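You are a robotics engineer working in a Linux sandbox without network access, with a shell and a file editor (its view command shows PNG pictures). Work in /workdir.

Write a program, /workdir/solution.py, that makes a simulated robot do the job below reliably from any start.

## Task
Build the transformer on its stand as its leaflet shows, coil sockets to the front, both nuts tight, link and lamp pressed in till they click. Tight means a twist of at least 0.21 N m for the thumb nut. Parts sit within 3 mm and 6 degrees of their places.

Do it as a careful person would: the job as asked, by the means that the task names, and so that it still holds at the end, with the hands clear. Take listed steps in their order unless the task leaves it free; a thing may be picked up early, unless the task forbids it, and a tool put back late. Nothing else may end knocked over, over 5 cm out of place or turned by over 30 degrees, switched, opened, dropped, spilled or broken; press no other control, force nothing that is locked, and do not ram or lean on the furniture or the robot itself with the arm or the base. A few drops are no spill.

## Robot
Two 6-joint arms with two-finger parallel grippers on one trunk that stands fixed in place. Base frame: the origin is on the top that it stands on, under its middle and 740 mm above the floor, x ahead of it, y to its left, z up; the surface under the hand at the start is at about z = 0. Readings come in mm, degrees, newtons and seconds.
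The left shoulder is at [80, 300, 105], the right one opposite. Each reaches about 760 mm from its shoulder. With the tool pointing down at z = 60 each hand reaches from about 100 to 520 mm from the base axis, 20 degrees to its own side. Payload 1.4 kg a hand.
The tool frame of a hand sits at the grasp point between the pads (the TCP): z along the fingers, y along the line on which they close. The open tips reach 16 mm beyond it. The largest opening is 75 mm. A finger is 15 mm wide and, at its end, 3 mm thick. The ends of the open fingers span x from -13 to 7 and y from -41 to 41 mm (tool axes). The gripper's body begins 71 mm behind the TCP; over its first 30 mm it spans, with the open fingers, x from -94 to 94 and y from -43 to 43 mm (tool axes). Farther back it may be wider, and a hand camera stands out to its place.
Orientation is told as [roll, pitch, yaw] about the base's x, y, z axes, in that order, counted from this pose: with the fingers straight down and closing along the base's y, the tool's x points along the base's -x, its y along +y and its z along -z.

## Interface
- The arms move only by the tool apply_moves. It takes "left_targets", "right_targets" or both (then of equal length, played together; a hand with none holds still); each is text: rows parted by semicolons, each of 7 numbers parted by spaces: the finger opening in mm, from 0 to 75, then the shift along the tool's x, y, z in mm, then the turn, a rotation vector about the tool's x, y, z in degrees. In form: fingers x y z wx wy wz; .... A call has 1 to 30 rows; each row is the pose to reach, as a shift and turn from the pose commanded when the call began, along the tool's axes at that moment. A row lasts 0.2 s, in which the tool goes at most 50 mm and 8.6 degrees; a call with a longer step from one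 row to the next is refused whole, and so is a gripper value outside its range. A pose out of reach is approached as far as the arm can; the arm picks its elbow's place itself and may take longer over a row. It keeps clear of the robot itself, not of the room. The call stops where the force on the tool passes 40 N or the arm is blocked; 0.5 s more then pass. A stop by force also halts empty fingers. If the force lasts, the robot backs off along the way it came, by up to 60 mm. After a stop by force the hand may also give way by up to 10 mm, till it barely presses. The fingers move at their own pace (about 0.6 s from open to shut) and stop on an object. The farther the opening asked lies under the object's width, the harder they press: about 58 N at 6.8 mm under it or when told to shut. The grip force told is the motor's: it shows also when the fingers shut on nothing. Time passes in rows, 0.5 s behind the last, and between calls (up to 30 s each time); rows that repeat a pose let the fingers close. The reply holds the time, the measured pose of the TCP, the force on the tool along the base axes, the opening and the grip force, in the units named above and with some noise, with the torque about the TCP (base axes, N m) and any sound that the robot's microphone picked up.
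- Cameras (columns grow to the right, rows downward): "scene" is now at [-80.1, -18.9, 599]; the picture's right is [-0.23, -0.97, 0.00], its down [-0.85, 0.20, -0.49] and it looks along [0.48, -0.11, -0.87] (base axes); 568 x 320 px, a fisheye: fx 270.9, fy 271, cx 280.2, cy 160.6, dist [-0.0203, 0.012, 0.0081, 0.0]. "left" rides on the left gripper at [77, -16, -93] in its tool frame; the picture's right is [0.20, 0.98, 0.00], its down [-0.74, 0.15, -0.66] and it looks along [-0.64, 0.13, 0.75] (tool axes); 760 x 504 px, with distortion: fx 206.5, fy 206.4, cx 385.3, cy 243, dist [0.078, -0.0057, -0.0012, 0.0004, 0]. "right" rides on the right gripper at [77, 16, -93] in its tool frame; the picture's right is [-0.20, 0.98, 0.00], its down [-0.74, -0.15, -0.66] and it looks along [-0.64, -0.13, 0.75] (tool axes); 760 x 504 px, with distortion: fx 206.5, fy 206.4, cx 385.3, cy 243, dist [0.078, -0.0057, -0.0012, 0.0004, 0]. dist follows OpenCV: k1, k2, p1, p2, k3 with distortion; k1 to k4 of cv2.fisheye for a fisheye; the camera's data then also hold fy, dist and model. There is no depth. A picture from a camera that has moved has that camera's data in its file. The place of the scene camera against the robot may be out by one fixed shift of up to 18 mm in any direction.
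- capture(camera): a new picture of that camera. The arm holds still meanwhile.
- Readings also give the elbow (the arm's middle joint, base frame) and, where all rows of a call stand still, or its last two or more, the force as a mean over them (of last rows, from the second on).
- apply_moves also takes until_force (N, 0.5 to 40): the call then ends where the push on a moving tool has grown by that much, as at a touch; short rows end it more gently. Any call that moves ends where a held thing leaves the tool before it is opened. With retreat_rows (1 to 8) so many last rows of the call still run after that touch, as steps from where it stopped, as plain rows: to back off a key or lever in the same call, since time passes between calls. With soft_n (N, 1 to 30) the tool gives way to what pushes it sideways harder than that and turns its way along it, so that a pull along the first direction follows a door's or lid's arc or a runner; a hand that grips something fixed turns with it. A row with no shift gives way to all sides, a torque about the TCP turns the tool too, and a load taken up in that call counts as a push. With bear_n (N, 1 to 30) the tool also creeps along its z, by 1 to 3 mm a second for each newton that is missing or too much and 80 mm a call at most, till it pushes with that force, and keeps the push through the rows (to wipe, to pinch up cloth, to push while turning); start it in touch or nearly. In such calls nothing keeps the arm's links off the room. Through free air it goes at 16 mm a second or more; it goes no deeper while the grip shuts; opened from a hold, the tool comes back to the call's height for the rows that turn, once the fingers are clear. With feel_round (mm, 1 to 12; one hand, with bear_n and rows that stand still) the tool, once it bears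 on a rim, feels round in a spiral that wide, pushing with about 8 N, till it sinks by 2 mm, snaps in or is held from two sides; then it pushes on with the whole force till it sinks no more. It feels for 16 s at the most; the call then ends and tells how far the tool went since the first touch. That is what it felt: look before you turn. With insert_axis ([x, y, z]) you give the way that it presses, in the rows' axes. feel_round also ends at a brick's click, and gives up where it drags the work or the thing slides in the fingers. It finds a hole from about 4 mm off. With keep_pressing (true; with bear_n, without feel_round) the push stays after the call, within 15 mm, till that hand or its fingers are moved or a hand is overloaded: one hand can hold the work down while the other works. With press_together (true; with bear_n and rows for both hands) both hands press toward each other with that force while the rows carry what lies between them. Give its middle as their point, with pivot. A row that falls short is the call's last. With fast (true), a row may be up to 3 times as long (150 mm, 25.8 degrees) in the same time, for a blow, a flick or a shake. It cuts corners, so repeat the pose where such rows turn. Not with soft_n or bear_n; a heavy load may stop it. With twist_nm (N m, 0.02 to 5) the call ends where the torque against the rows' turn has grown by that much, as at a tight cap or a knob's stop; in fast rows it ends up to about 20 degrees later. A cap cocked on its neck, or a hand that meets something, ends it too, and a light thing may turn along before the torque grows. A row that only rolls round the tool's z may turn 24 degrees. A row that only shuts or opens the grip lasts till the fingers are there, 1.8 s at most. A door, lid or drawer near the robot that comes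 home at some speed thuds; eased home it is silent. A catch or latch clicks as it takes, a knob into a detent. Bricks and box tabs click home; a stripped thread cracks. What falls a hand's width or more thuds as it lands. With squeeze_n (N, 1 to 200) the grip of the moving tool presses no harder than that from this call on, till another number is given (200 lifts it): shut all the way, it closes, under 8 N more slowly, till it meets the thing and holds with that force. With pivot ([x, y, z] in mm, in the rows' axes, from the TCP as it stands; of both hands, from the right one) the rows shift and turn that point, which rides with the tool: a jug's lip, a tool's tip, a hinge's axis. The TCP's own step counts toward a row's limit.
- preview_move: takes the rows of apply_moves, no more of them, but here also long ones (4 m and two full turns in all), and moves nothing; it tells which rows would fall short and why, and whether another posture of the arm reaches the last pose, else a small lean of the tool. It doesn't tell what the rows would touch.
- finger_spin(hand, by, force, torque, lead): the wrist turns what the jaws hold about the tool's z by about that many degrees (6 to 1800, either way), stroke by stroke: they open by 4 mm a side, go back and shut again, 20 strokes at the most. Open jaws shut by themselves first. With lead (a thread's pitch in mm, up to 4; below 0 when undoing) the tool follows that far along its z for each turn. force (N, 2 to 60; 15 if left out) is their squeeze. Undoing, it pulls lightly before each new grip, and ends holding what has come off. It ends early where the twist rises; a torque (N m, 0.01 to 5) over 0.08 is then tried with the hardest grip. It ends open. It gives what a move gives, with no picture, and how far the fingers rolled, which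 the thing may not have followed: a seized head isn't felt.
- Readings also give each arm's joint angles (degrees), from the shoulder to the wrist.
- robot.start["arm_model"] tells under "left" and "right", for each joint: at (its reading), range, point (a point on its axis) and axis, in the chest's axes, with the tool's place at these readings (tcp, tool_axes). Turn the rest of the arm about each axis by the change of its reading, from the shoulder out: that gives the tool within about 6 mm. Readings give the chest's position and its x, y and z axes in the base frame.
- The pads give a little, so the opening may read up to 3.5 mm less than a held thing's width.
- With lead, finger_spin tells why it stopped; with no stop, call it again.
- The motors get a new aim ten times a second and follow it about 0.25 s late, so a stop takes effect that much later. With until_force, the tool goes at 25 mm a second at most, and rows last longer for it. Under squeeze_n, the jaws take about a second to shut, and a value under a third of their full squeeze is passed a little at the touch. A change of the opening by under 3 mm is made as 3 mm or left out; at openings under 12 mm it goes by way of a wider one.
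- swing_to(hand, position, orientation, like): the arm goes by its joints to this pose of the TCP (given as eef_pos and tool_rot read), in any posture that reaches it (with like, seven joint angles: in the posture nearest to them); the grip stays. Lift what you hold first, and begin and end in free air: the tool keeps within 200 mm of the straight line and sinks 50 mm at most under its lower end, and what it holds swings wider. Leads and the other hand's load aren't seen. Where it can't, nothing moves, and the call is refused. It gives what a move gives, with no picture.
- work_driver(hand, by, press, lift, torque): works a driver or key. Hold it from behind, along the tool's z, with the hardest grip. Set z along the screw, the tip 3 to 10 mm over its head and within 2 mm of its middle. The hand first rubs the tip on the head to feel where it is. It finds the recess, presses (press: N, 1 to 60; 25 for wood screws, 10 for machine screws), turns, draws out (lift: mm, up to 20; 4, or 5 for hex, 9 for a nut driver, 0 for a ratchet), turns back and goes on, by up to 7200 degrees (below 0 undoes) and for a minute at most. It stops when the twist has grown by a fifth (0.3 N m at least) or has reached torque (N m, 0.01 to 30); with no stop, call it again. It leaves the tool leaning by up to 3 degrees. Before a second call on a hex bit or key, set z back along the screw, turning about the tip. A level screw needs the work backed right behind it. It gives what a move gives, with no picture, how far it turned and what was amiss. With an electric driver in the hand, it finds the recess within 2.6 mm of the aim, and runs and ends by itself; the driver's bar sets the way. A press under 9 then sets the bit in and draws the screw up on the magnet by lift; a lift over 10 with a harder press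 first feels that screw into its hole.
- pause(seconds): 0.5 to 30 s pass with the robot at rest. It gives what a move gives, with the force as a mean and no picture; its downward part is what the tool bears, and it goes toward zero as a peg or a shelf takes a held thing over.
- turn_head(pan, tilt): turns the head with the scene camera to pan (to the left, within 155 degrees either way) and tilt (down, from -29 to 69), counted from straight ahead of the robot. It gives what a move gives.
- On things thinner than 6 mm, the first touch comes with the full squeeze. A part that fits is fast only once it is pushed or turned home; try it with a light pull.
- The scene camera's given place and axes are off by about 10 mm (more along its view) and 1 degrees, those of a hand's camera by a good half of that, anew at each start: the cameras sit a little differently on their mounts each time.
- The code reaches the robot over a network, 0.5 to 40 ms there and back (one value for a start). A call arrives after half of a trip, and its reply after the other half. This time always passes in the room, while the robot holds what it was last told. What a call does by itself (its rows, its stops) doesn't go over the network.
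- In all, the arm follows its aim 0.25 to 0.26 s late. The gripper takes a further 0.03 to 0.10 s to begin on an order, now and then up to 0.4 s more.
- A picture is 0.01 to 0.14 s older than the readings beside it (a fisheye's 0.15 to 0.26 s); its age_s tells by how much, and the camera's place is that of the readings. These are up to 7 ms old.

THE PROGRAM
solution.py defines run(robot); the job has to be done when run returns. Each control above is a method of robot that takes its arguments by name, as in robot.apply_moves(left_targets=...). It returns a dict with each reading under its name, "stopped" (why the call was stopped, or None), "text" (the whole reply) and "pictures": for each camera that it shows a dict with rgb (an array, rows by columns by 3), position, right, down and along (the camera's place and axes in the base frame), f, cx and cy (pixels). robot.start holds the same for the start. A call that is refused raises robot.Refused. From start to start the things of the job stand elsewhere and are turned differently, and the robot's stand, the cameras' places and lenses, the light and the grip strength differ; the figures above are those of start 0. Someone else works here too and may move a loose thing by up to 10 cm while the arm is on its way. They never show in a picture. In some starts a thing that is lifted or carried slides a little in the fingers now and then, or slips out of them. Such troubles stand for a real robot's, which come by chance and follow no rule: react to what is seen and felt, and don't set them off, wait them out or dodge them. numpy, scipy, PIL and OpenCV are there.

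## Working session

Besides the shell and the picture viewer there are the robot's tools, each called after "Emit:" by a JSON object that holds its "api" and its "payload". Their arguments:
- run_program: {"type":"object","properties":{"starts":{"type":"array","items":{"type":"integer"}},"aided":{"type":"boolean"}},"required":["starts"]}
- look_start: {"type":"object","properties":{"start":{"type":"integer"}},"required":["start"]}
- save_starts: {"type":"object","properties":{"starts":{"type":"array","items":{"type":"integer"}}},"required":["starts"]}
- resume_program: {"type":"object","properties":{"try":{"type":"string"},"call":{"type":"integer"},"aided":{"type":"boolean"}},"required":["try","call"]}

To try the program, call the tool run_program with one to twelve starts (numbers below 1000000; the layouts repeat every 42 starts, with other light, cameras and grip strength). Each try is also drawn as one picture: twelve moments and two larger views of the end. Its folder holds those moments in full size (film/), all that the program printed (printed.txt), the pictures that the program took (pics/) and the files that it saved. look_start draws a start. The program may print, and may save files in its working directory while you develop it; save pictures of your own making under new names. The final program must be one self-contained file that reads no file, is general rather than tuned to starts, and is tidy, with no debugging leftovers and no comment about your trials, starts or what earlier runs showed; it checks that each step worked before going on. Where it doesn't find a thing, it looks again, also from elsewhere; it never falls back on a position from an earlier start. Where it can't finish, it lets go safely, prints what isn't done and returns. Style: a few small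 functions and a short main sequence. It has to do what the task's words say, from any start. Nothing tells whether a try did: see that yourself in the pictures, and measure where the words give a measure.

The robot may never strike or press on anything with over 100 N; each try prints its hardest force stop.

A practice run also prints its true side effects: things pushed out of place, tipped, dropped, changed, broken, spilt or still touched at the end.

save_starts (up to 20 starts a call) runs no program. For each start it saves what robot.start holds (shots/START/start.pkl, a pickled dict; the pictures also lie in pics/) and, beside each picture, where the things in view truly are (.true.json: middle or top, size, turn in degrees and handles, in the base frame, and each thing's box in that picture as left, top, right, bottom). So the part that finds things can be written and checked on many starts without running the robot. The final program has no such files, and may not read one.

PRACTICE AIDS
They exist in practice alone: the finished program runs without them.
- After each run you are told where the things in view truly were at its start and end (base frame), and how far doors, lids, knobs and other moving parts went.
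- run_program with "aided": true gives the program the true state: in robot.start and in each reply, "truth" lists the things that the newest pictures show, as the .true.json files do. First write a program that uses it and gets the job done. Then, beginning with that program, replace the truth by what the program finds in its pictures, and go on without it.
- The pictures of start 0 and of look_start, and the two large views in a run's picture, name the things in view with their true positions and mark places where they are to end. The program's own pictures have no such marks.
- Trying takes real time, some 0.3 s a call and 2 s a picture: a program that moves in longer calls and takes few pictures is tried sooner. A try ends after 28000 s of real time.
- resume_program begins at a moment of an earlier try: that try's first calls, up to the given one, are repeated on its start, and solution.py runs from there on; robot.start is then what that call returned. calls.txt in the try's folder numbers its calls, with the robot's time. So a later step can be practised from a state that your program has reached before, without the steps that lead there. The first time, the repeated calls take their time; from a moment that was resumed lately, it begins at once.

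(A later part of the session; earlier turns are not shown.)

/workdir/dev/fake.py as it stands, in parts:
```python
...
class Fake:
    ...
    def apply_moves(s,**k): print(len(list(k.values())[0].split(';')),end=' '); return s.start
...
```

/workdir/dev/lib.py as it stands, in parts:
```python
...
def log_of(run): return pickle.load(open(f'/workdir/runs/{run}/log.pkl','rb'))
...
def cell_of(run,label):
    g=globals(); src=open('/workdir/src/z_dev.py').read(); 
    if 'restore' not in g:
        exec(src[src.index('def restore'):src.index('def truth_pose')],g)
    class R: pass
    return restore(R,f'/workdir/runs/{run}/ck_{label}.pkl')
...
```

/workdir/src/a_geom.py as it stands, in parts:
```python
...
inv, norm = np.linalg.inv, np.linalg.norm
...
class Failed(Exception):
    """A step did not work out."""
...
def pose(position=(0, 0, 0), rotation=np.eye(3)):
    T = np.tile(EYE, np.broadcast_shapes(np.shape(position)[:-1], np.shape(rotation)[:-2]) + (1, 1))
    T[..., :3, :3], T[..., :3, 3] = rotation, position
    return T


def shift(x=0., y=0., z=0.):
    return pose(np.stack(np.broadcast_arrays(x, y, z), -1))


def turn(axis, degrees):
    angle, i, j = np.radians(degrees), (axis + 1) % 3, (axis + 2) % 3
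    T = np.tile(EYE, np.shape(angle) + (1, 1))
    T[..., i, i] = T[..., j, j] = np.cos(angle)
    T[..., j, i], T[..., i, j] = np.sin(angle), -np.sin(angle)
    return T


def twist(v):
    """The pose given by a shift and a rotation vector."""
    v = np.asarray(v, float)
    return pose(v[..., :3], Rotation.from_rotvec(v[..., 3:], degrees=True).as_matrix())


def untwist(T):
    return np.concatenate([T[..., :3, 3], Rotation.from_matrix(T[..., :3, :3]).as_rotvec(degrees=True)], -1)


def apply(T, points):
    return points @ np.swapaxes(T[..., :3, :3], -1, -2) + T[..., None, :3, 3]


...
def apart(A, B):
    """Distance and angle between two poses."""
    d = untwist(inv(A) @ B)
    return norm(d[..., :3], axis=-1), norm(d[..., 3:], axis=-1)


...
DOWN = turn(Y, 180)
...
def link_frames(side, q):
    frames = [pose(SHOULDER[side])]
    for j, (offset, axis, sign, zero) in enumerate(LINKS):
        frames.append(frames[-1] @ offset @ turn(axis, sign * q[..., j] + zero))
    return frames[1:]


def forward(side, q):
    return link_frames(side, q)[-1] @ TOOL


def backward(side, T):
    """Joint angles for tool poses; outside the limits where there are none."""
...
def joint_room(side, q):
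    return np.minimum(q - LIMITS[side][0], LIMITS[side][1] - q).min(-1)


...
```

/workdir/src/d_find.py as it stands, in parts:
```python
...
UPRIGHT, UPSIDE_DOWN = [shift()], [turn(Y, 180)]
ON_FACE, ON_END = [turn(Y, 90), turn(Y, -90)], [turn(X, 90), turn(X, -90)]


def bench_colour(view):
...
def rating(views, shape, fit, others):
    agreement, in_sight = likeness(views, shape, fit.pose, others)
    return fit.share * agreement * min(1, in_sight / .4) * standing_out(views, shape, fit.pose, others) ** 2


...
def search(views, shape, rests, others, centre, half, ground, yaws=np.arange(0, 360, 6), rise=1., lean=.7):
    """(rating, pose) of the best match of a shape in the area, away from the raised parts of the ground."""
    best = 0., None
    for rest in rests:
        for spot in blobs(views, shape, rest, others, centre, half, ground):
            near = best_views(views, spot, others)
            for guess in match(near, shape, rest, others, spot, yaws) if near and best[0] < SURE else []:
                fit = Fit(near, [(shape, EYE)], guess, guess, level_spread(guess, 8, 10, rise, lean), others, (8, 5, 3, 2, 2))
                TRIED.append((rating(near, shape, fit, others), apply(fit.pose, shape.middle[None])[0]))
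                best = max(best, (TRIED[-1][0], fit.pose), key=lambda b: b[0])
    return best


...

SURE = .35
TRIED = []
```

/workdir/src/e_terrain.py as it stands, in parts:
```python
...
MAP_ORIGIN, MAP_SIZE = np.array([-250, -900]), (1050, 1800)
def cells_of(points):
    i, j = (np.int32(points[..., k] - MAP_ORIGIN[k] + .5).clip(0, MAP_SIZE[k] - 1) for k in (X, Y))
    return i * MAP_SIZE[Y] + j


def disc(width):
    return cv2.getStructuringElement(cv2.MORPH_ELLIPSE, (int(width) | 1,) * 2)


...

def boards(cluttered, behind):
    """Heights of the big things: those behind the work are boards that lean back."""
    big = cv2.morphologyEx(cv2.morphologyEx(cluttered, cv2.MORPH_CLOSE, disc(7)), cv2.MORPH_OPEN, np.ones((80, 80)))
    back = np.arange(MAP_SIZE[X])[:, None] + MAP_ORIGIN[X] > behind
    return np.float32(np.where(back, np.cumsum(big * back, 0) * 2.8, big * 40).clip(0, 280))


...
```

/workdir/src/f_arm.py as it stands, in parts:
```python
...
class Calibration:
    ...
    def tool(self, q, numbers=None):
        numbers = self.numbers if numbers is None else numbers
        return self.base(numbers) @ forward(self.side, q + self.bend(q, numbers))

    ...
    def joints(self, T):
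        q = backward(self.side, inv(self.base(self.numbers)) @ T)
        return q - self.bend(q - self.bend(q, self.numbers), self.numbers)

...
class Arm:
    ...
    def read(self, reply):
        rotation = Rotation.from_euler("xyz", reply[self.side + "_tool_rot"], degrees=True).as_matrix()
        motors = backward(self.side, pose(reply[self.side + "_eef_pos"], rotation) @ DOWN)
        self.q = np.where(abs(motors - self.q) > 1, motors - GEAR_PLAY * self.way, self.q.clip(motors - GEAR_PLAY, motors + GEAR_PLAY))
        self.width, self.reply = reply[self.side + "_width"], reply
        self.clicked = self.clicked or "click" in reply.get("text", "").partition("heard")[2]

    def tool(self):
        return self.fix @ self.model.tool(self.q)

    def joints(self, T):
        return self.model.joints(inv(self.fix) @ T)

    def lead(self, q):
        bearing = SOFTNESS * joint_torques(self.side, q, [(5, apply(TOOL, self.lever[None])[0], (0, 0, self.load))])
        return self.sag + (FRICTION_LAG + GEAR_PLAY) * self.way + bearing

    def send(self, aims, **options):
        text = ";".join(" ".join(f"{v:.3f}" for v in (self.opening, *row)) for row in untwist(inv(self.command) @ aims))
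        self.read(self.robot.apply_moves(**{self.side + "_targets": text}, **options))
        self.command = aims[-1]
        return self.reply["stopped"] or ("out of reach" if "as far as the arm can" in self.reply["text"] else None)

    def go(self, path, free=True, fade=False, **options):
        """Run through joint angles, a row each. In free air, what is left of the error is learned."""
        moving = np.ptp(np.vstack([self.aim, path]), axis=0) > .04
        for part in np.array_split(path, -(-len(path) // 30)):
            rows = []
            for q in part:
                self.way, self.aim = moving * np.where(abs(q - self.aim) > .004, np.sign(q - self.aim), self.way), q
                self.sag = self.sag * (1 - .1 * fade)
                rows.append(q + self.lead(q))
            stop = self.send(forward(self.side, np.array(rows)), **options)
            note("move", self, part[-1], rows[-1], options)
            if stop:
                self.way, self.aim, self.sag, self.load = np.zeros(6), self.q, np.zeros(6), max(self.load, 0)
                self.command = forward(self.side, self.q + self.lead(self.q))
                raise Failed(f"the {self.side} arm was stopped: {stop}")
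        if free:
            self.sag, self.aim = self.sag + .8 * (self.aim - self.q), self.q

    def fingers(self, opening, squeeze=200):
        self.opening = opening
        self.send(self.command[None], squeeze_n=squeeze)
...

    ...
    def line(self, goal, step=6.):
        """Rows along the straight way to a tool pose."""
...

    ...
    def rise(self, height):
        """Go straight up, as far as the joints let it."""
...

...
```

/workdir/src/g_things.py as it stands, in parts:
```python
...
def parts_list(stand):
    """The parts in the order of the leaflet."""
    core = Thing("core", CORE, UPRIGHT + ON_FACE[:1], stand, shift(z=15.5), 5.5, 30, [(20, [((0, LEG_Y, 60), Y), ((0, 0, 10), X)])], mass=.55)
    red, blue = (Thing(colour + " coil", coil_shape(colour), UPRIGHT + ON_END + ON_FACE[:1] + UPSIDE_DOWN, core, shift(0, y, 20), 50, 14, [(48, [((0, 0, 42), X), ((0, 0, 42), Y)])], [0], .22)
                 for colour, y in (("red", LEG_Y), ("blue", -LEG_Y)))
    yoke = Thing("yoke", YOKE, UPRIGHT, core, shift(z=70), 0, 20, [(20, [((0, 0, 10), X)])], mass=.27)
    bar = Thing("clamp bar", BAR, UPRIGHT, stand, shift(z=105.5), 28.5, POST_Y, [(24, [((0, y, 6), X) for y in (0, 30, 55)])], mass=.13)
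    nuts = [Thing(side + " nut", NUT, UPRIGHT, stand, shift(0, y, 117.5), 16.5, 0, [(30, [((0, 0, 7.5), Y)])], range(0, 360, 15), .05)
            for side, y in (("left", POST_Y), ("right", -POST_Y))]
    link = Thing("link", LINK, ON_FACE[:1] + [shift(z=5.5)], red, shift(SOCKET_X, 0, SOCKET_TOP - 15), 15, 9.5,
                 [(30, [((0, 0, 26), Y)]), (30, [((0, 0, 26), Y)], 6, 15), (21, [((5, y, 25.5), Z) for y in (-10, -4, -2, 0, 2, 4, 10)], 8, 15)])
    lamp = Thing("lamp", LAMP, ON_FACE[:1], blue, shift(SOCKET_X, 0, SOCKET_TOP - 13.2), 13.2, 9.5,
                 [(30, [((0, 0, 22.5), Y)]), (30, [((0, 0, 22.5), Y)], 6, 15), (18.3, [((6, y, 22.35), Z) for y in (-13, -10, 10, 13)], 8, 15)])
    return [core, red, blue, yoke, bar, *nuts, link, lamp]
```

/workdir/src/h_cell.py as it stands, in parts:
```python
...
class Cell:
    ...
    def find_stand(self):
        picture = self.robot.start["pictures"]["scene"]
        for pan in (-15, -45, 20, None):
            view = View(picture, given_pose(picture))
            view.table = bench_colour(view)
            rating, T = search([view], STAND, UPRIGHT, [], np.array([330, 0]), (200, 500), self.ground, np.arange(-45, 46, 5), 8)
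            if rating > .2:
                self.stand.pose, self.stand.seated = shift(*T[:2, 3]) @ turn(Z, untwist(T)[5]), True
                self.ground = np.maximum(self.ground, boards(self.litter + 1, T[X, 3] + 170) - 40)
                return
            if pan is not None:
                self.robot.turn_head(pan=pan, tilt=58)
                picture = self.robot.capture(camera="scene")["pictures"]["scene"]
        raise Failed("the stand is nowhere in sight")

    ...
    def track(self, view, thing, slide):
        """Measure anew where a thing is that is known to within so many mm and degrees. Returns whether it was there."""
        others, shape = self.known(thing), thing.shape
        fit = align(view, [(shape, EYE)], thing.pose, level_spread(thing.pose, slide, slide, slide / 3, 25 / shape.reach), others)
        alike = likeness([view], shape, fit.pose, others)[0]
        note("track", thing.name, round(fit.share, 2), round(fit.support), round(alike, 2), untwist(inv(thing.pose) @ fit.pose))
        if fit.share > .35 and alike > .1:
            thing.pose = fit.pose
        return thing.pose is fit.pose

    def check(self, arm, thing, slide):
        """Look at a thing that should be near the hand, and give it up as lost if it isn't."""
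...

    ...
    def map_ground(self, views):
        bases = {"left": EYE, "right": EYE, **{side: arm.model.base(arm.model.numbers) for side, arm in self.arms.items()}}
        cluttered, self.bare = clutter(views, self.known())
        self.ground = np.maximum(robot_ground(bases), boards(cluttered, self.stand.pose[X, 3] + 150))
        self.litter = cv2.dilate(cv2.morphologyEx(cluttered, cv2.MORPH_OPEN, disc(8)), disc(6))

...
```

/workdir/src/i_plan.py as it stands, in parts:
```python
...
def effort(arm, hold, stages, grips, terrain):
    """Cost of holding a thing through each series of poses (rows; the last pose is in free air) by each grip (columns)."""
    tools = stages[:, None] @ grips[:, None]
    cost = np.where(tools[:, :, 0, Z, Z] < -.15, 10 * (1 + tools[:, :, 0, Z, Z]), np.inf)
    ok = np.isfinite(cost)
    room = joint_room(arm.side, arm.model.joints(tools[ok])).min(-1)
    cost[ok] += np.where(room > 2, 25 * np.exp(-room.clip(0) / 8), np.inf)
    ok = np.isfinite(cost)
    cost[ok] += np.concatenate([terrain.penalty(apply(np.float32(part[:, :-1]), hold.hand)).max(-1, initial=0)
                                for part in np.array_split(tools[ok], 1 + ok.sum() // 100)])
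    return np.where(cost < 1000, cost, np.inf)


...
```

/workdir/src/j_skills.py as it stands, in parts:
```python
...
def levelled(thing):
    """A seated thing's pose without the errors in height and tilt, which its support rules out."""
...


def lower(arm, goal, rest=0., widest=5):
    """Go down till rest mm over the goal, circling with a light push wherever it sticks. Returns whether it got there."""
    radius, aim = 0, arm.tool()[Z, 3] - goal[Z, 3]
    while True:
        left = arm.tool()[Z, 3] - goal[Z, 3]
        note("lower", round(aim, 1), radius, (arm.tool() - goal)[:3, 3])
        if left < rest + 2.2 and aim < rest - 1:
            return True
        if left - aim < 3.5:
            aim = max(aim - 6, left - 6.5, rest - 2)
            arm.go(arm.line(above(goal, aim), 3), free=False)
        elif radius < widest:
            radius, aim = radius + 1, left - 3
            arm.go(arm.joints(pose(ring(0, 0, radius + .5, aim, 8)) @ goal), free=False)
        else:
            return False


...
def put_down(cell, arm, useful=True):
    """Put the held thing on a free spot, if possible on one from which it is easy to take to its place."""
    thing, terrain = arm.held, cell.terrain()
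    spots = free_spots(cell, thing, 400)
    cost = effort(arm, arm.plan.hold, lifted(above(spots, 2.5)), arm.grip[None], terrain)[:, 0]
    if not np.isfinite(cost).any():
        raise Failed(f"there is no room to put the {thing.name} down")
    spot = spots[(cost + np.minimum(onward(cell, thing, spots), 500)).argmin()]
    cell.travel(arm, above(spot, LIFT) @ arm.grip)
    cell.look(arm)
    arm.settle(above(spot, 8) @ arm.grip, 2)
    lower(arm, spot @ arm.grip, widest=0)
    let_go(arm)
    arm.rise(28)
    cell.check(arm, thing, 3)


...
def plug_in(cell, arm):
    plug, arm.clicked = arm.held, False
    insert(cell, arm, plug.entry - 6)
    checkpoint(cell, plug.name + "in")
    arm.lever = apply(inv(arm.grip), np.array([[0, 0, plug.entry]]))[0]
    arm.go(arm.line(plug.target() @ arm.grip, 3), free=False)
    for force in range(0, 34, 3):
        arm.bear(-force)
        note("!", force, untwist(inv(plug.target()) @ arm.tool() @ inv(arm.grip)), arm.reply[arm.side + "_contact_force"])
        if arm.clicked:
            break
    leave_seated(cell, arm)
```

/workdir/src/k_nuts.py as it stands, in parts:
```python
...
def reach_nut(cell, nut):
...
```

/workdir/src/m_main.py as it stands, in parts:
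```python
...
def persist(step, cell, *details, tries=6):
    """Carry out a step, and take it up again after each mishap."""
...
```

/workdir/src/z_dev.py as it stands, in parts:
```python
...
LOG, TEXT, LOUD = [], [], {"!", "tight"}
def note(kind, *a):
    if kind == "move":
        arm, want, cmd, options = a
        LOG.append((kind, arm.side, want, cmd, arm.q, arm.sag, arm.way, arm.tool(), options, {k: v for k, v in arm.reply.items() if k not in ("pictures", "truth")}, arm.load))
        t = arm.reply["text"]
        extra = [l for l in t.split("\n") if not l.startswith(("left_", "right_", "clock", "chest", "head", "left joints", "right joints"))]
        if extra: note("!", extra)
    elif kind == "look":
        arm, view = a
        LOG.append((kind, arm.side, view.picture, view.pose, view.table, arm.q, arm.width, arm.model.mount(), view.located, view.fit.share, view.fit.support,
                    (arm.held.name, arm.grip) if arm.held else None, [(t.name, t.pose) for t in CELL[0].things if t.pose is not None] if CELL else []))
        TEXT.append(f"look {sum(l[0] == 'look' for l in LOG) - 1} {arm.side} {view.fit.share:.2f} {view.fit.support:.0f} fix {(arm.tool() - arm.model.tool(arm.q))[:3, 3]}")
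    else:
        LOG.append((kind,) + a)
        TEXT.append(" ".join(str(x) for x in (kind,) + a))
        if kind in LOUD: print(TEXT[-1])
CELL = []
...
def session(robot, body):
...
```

View /workdir/pics/s.png

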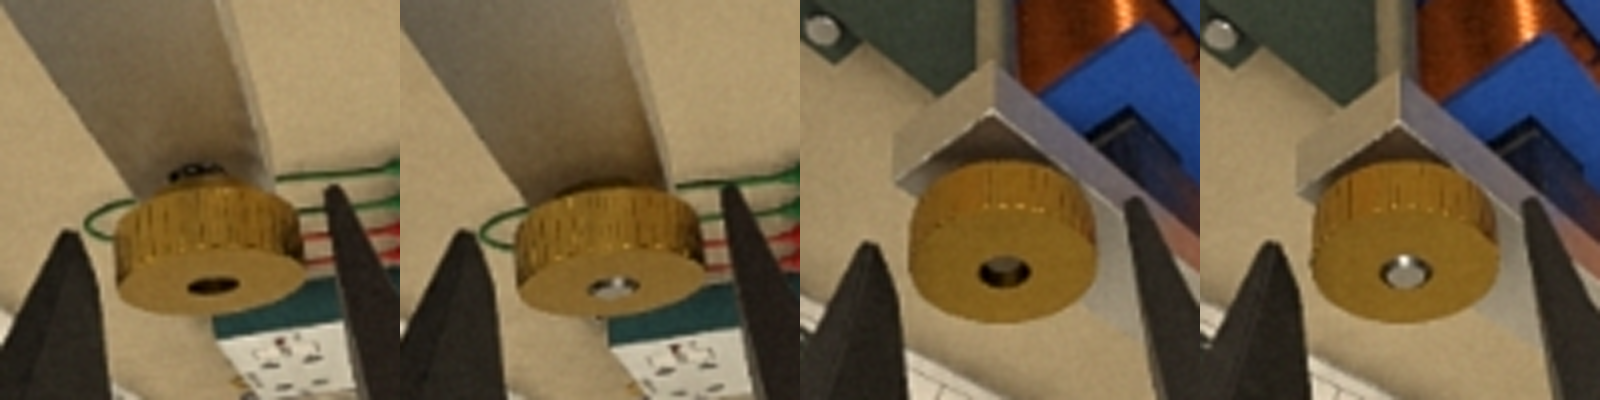

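```bash
cd /workdir; mkdir -p dev/old/src_1900; cp src/* dev/old/src_1900/; grep "ck tight" runs/018_start11/notes.txt
python - <<'E'
import re
def sub(f,a,b,n=1):
    s=open(f).read(); assert s.count(a)>=1,(f,a); open(f,'w').write(s.replace(a,b) if n==0 else s.replace(a,b,n))
# boards
sub('src/e_terrain.py','''def boards(cluttered, behind):
    """Heights of the big things: those behind the work are boards that lean back."""
    big = cv2.morphologyEx(cv2.morphologyEx(cluttered, cv2.MORPH_CLOSE, disc(7)), cv2.MORPH_OPEN, np.ones((80, 80)))
    back = np.arange(MAP_SIZE[X])[:, None] + MAP_ORIGIN[X] > behind
    return np.float32(np.where(back, np.cumsum(big * back, 0) * 2.8, big * 40).clip(0, 280))
''','''def boards(cluttered, bare, stand):
    """Heights of the big things. Whatever isn't bare bench behind the stand is taken for a board that leans back."""
    behind = np.arange(MAP_SIZE[X])[:, None] + MAP_ORIGIN[X] - stand[X, 3]
    solid = cv2.morphologyEx(cluttered | ((bare == 0) & (behind > 195)), cv2.MORPH_CLOSE, disc(7))
    flat = cv2.morphologyEx(solid * (behind <= 150), cv2.MORPH_OPEN, np.ones((80, 80)))
    leaning = cv2.morphologyEx(solid * (behind > 150), cv2.MORPH_OPEN, np.ones((41, 61)))
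    return np.float32(flat * 40 + (np.cumsum(leaning, 0) * 2.8).clip(0, 280))
''')
sub('src/h_cell.py','self.ground = np.maximum(self.ground, boards(self.litter + 1, T[X, 3] + 170) - 40)','self.ground = np.maximum(self.ground, boards(self.litter, self.bare, T))')
sub('src/h_cell.py','boards(cluttered, self.stand.pose[X, 3] + 150)','boards(cluttered, self.bare, self.stand.pose)')
sub('src/d_find.py','''                TRIED.append((rating(near, shape, fit, others), apply(fit.pose, shape.middle[None])[0]))
                best = max(best, (TRIED[-1][0], fit.pose), key=lambda b: b[0])
''','''                if (ground.ravel()[cells_of(apply(fit.pose, np.vstack(shape.skins)))] > 0).mean() < .25:
                    best = max(best, (rating(near, shape, fit, others), fit.pose), key=lambda b: b[0])
''')
sub('src/d_find.py','''

SURE = .35
TRIED = []
''','')
sub('src/d_find.py','''ON_FACE, ON_END = [turn(Y, 90), turn(Y, -90)], [turn(X, 90), turn(X, -90)]
''','''ON_FACE, ON_END = [turn(Y, 90), turn(Y, -90)], [turn(X, 90), turn(X, -90)]
SURE = .35
''')
sub('src/h_cell.py','if fit.share > .35 and alike > .1:','if fit.share > (.35 if alike > .1 else .52):')
# yoke on the stand
sub('src/g_things.py','UPRIGHT, core, shift(z=70), 0, 20','UPRIGHT, stand, shift(z=85.5), 0, 20')
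# planner
sub('src/i_plan.py','''    room = joint_room(arm.side, arm.model.joints(tools[ok])).min(-1)
    cost[ok] += np.where(room > 2, 25 * np.exp(-room.clip(0) / 8), np.inf)
''','''    q = arm.model.joints(tools[ok])
    room, stretch = joint_room(arm.side, q).min(-1), np.exp((40 - q[:, 0, 2]) / 10)
    cost[ok] += np.where(room > 2, 25 * np.exp(-room.clip(0) / 8) + stretch * (10 + 40 * (tools[ok][:, 0, Z, 3] > 60)), np.inf)
''')
# arm
sub('src/f_arm.py','''        motors = backward(self.side, pose(reply[self.side + "_eef_pos"], rotation) @ DOWN)
''','''        self.measured = pose(reply[self.side + "_eef_pos"], rotation) @ DOWN
        motors = backward(self.side, self.measured)
''')
sub('src/f_arm.py','''        self.clicked = self.clicked or "click" in reply.get("text", "").partition("heard")[2]
''','''        self.clicked = self.clicked or "click" in reply.get("text", "").partition("heard")[2]
        note("text", reply.get("text", ""))
''')
sub('src/f_arm.py','''        text = ";".join(" ".join(f"{v:.3f}" for v in (self.opening, *row)) for row in untwist(inv(self.command) @ aims))
        self.read(self.robot.apply_moves(**{self.side + "_targets": text}, **options))
        self.command = aims[-1]
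        return self.reply["stopped"] or ("out of reach" if "as far as the arm can" in self.reply["text"] else None)
''','''        """Command these poses of the motors' tool frame, with more between them where a step is too long for a row."""
        rows = []
        for a, b in zip([self.command, *aims], aims):
            far, turned = apart(a, b)
            rows += list(a @ twist(np.linspace(0, untwist(inv(a) @ b), int(max(far / 48, turned / 8.4)) + 2)[1:]))
        for part in np.array_split(rows, -(-len(rows) // 30)):
            text = ";".join(" ".join(f"{v:.3f}" for v in (self.opening, *row)) for row in untwist(inv(self.command) @ part))
            self.read(self.robot.apply_moves(**{self.side + "_targets": text}, **options))
            self.command = self.measured if self.reply["stopped"] else part[-1]
            if self.reply["stopped"] or "as far as the arm can" in self.reply["text"]:
                self.way, self.aim, self.sag = np.zeros(6), self.q, np.zeros(6)
                raise Failed(f"the {self.side} arm was stopped: {self.reply['stopped'] or 'out of reach'}")
''')
s=open('src/f_arm.py').read()
a=s.index('        for part in np.array_split(path, -(-len(path) // 30)):'); b=s.index('        if free:\n')
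s=s[:a]+'''        rows = []
        for q in path:
            self.way, self.aim = moving * np.where(abs(q - self.aim) > .004, np.sign(q - self.aim), self.way), q
            self.sag = self.sag * (1 - .1 * fade)
            rows.append(q + self.lead(q))
        self.send(forward(self.side, np.array(rows)), **options)
        note("move", self, path[-1], rows[-1], options)
'''+s[b:]
open('src/f_arm.py','w').write(s)
# lower
sub('src/j_skills.py','''    radius, aim = 0, arm.tool()[Z, 3] - goal[Z, 3]
    while True:
        left = arm.tool()[Z, 3] - goal[Z, 3]
''','''    radius = 0
    aim = left = arm.tool()[Z, 3] - goal[Z, 3]
    while True:
        left = min(left, arm.tool()[Z, 3] - goal[Z, 3])
''')
sub('src/j_skills.py','radius, aim = radius + 1, left - 3','radius, aim = radius + 1, left - 3 - radius / 2')
sub('src/j_skills.py','''    arm.rise(28)
    cell.check(arm, thing, 2)
''','''    thing.pose = levelled(thing)
    arm.rise(28)
    cell.check(arm, thing, 2.5)
''')
sub('src/z_dev.py','''        t = arm.reply["text"]
        extra = [l for l in t.split("\\n") if not l.startswith(("left_", "right_", "clock", "chest", "head", "left joints", "right joints"))]
        if extra: note("!", extra)
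''','''    elif kind == "text":
        extra = [l for l in a[0].split("\\n") if not l.startswith(("left_", "right_", "clock", "chest", "head ", "head_", "left joints", "right joints"))]
        if extra and CELL: note("said", extra)
''')
E
grep -n "TRIED" src/* ; sed -n '/def send/,/def fingers/p' src/f_arm.py
cat > dev/x2.py <<'E'
def body(robot, cell):
    LOUD.add("said")
    a, b = cell.parts[5:7]; nut = b; arm = nut.arm
    reach_nut(cell, nut); ws = []
    for ang in range(0, 81, 5):
        arm.go(arm.line(nut.pose @ turn(Z, -ang) @ nut.grip))
        arm.fingers(0, 12); ws.append(arm.width); arm.fingers(nut.opening)
    print(ws)
    k = int(np.argmin(ws[:13])) * 5
    arm.go(arm.line(nut.pose @ turn(Z, -k) @ nut.grip)); arm.fingers(0); out = []
    for ang in range(k + 3, k + 40, 3):
        arm.go(arm.joints(nut.pose @ turn(Z, [-ang]) @ nut.grip), free=False)
        e = untwist(inv(nut.pose @ turn(Z, -ang)) @ arm.tool() @ inv(nut.grip))
        out.append(f"{ang}:{arm.reply[arm.side + '_ft_torque'][Z]}/{e[5]:.1f}/{norm(e[:2]):.0f}/{arm.width}")
        if arm.reply[arm.side + '_ft_torque'][Z] > 1.3 or norm(e[:2]) > 5: break
    print(*out)
    arm.fingers(nut.opening); arm.rise(20)
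    for t in cell.parts[7:]: persist(install, cell, t, tries=2)
    print(arm.reply["text"])
def run(robot): session(robot, body)
E
sed -i 's/for force in range(0, 34, 3):/for force in range(6, 34, 3):/' src/j_skills.py
dev/mk.sh dev/x2.py; echo /workdir/runs/018_start11/ck_tight.pkl > dev/resume.txt
```

```text
ck tight 611
    def send(self, aims, **options):
        """Command these poses of the motors' tool frame, with more between them where a step is too long for a row."""
        rows = []
        for a, b in zip([self.command, *aims], aims):
            far, turned = apart(a, b)
            rows += list(a @ twist(np.linspace(0, untwist(inv(a) @ b), int(max(far / 48, turned / 8.4)) + 2)[1:]))
        for part in np.array_split(rows, -(-len(rows) // 30)):
            text = ";".join(" ".join(f"{v:.3f}" for v in (self.opening, *row)) for row in untwist(inv(self.command) @ part))
            self.read(self.robot.apply_moves(**{self.side + "_targets": text}, **options))
            self.command = self.measured if self.reply["stopped"] else part[-1]
            if self.reply["stopped"] or "as far as the arm can" in self.reply["text"]:
                self.way, self.aim, self.sag = np.zeros(6), self.q, np.zeros(6)
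                raise Failed(f"the {self.side} arm was stopped: {self.reply['stopped'] or 'out of reach'}")

    def go(self, path, free=True, fade=False, **options):
        """Run through joint angles, a row each. In free air, what is left of the error is learned."""
        moving = np.ptp(np.vstack([self.aim, path]), axis=0) > .04
        rows = []
        for q in path:
            self.way, self.aim = moving * np.where(abs(q - self.aim) > .004, np.sign(q - self.aim), self.way), q
            self.sag = self.sag * (1 - .1 * fade)
            rows.append(q + self.lead(q))
        self.send(forward(self.side, np.array(rows)), **options)
        note("move", self, path[-1], rows[-1], options)
        if free:
            self.sag, self.aim = self.sag + .8 * (self.aim - self.q), self.q

    def fingers(self, opening, squeeze=200):
```

Emit:
{"api": "resume_program", "payload": {"try": "018_start11", "call": 611, "aided": true}}

```text
start 11: the program ran to its end; ended at 1239 s after 178 calls; force stops 0; side effects: tf lamp is still touched; picture: runs/019_start11/film.png
truly, at the start (base frame, mm): iron core middle [350.0, 127.0, 35.0], turned 65.0 degrees; red coil middle [165.0, -262.0, 23.0], turned -44.0 degrees; blue coil middle [140.0, 5.0, 23.0], turned -102.0 degrees; iron yoke middle [412.0, -294.0, 10.0], turned -136.0 degrees; clamp bar middle [63.0, -110.0, 6.0], turned -12.0 degrees; thumb nut middle [430.0, -83.0, 8.0], turned -17.0 degrees; thumb nut middle [220.0, -346.0, 8.0], turned 10.0 degrees; yellow bridging link middle [308.0, -302.0, 24.0], turned -85.0 degrees; white lamp block middle [371.0, -9.0, 8.0], turned -166.0 degrees; red patch lead middle [318.0, 295.0, 3.0]; small beech holder middle [311.0, -333.0,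 10.0], turned -85.0 degrees; green patch lead middle [318.0, 217.0, 3.0]; red banana plug middle [211.0, 315.0, 6.0], turned -90.0 degrees; red banana plug middle [211.0, 275.0, 6.0], turned -90.0 degrees; green banana plug middle [211.0, 237.0, 6.0], turned -90.0 degrees; zero keycap middle [341.0, -491.0, 7.0], turned -120.0 degrees
truly, at the end (base frame, mm): iron core middle [285.0, -120.0, 51.0], turned 90.0 degrees; red coil middle [275.0, -85.0, 59.0], turned -90.0 degrees; blue coil middle [274.0, -154.0, 59.0], turned -91.0 degrees; iron yoke middle [285.0, -117.0, 96.0], turned -90.0 degrees; clamp bar middle [286.0, -120.0, 112.0], turned -90.0 degrees; thumb nut middle [285.0, -44.0, 125.0], turned -15.0 degrees; thumb nut middle [285.0, -196.0, 125.0], turned 81.0 degrees; yellow bridging link middle [251.0, -84.0, 64.0], turned -91.0 degrees; white lamp block middle [249.0, -154.0, 70.0], turned 89.0 degrees; small beech holder middle [310.0, -333.0, 10.0], turned -84.0 degrees; three keycap middle [184.0, -544.0, 7.0], turned -67.0 degrees; five keycap middle [185.0, -491.0, 7.0], turned -114.0 degrees; equals keycap middle [238.0, -546.0, 7.0], turned -62.0 degrees; minus keycap middle [238.0, -488.0, 7.0], turned -70.0 degrees; six keycap middle [288.0, -546.0, 7.0], turned -94.0 degrees; seven keycap middle [287.0, -488.0, 7.0], turned -69.0 degrees
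[28.1, 28.9, 29.1, 29.6, 29.4, 29.1, 28.6, 27.8, 27.3, 28.1, 28.6, 29.4, 29.4, 29.4, 29.1, 28.3, 27.8]
43:0.51/2.5/1/26.8 46:0.74/4.5/1/26.8 49:0.85/5.0/1/26.8 52:1.03/5.4/2/27.0 55:0.98/5.6/2/27.0 58:0.95/5.5/2/27.6 61:0.82/5.0/2/28.1 64:0.76/4.5/2/28.3 67:0.65/4.0/2/28.6 70:0.59/3.6/2/28.9 73:0.5/3.2/2/28.9 76:0.4/2.2/2/28.9 79:0.26/2.0/1/28.6
! 6 [ 0.13 -0.2  -0.3   0.04 -0.04  0.01] [1.0, -2.4, 4.1]
! 9 [-0.46 -0.13 -1.14 -0.02  0.16  0.07] [1.1, -2.0, 7.3]
! 12 [-0.83 -0.79 -1.55 -0.3   0.27  0.24] [0.8, 1.4, 10.5]
! 15 [-1.25 -1.78 -2.05 -0.51  0.38  0.16] [1.5, 1.3, 13.0]
said ['heard: snap']
! 18 [-1.54 -1.46 -3.57 -0.5   0.48  0.32] [2.0, 1.5, 13.1]
! 21 [-1.9  -2.13 -5.29 -0.92  0.69  0.31] [2.0, -0.2, 15.1]
! 24 [-2.35 -2.56 -6.82 -1.2   0.9   0.31] [1.7, 1.5, 17.0]
! 27 [-3.11 -4.24 -8.61 -1.49  1.    0.47] [3.1, 3.1, 20.6]
! 30 [-3.56 -4.57 -9.15 -1.77  1.31  0.47] [0.3, 3.5, 22.9]
! 33 [-4.18 -4.7  -9.76 -1.84  1.41  0.42] [2.1, -1.9, 24.5]
! 6 [-1.1   1.06 -1.28  0.32  0.8   0.03] [0.3, 6.5, 5.1]
! 9 [-1.27  1.12 -2.8   0.47  0.89 -0.14] [1.1, 3.8, 8.0]
! 12 [-1.31  1.23 -3.9   0.47  0.89 -0.05] [0.2, -0.4, 11.5]
said ['heard: snap']
! 15 [-1.11  1.9  -5.55  0.88  0.78 -0.31] [-0.2, 3.4, 13.9]
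said ["left hand out of reach, approached as far as the arm can: row 2 (row 2: the arm would meet the robot's body; short by 4.0 mm and 1.0 degrees)"]
Mishap: the left arm was stopped: out of reach.
said ['heard: pop']
! 6 [-0.28  0.81 -2.47  0.43  0.34  0.02] [0.9, 0.8, 6.4]
! 9 [-1.07  1.09 -3.49  0.51  0.44 -0.09] [0.7, -2.3, 8.9]
! 12 [-0.86  1.22 -4.56  0.5   0.34 -0.05] [-1.6, -5.0, 12.6]
! 15 [-1.39  1.45 -5.86  0.65  0.33 -0.15] [-0.4, -0.6, 14.0]
said ['heard: snap']
! 18 [-1.75  1.45 -7.1   0.87  0.53 -0.23] [0.0, -2.9, 17.2]
said ["left hand out of reach, approached as far as the arm can: row 2 (row 2: the arm would meet the robot's body; short by 7.0 mm and 1.0 degrees)"]
Mishap: the left arm was stopped: out of reach.
  for t in cell.parts[7:]: persist(install, cell, t, tries=2)
                             ~~~~~~~^^^^^^^^^^^^^^^^^^^^^^^^^^^
  File "solution.py", line 1494, in persist
    raise Failed(f"gave up after {tries} tries")
<run_path>.Failed: gave up after 2 tries

link[1.6 0.4 0.6] [0, 0, 0]
```

View /workdir/runs/019_start11/film.png

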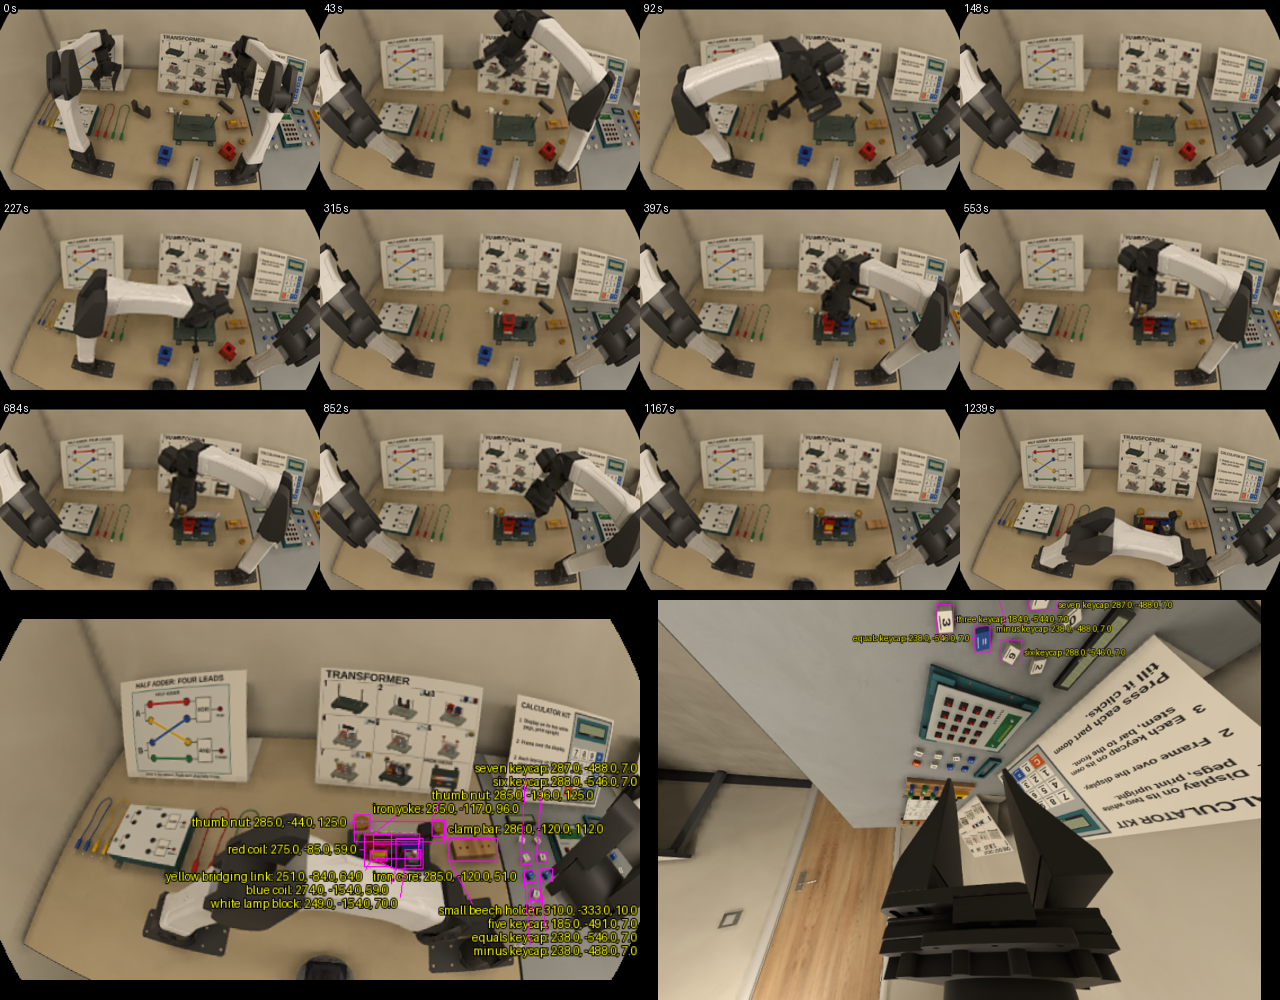

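```bash
cd /workdir; awk '/seated link/{f=1} f' runs/019_start11/notes.txt | cut -c1-140 | grep -v ^settle | head -32; python - <<'E'
exec(open('/workdir/dev/lib.py').read())
import collections
Plan=None
L=log_of('019_start11'); m=[l for l in L if l[0]=='move' and l[1]=='left'][-1]; print(m[4], m[9]['left_elbow'], m[9]['right_elbow'], m[9]['right_eef_pos'], m[9]['right_joint angles'])
print([f[:3,3].round() for f in link_frames('left',m[4])], forward('left',m[4]))
E
```

```text
seated link [ 1.64  0.36  0.59 -0.07 -0.05  0.21]
plan lamp 36.0 left 0 [  0.    -1.     0.     0.79   0.    -0.61 -11.5    0.    31.33] 0.0 True
look 7 left 0.50 413 fix [ 0.35 -0.03 -0.25]
track lamp 0.66 63 0.21 [ 0.14  0.08  0.4   0.18  0.11 -0.02]
look 8 left 0.45 283 fix [ 0.13 -0.24  0.11]
track lamp 0.58 49 0.06 [-0.05  0.05 -0.19 -0.08 -0.24  0.08]
width 29.1
grip 0.71 [-0.48 -0.11 -0.36  0.14  0.09 -0.13]
look 9 left 0.51 438 fix [ 0.62  0.16 -0.69]
suits 17.06441339702857
grip 0.89 [-0.01  0.08  0.25 -0.02  0.6  -0.1 ]
look 10 left 0.54 534 fix [-0.28 -0.54  0.22]
track blue coil 0.6 41 0.94 [-0.09  0.16 -0.01 -0.11 -0.15 -0.08]
miss [-1.5  -1.83  8.98 -1.54 -1.83  8.8 ]
grip 0.86 [-0.13  0.03  0.11  0.    0.17 -0.06]
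look 11 left 0.53 523 fix [-0.35 -0.81  0.25]
track blue coil 0.62 46 0.95 [-0.    0.05 -0.   -0.06 -0.22 -0.02]
miss [-1.06 -0.82  1.1  -0.99 -0.82  1.11]
lower 14.0 0 [ 0.06  0.98 14.04]
lower 8.0 0 [ 0.19  0.21 10.29]
lower 5.2 0 [0.18 0.26 9.29]
inserted lamp 0
ck lampin 751
! 6 [-1.1   1.06 -1.28  0.32  0.8   0.03] [0.3, 6.5, 5.1]
! 9 [-1.27  1.12 -2.8   0.47  0.89 -0.14] [1.1, 3.8, 8.0]
! 12 [-1.31  1.23 -3.9   0.47  0.89 -0.05] [0.2, -0.4, 11.5]
said ['heard: snap']
! 15 [-1.11  1.9  -5.55  0.88  0.78 -0.31] [-0.2, 3.4, 13.9]
said ["left hand out of reach, approached as far as the arm can: row 2 (row 2: the arm would meet the robot's body; short by 4.0 mm and 1.0 
mishap the left arm was stopped: out of reach
ck mishap757 757
suits 17.021711046666134
[-85.91  42.96  74.75  57.   -44.76  97.48] [74.0, 100.1, 298.1] [48.1, -280.1, 365.0] [192.7, -532.0, 252.5] [-60.1, -9.5, 0.0, 84.5, 78.1, 90.2, -0.3]
[array([ 60., 300., 105.]), array([ 61., 280., 105.]), array([ 74., 101., 298.]), array([  92., -144.,  237.]), array([  92., -150.,  164.]), array([  92., -150.,  164.])] [[   0.71   -0.02    0.71  240.87]
 [  -0.01   -1.     -0.01 -153.53]
 [   0.71   -0.     -0.71   77.2 ]
 [   0.      0.      0.      1.  ]]
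```

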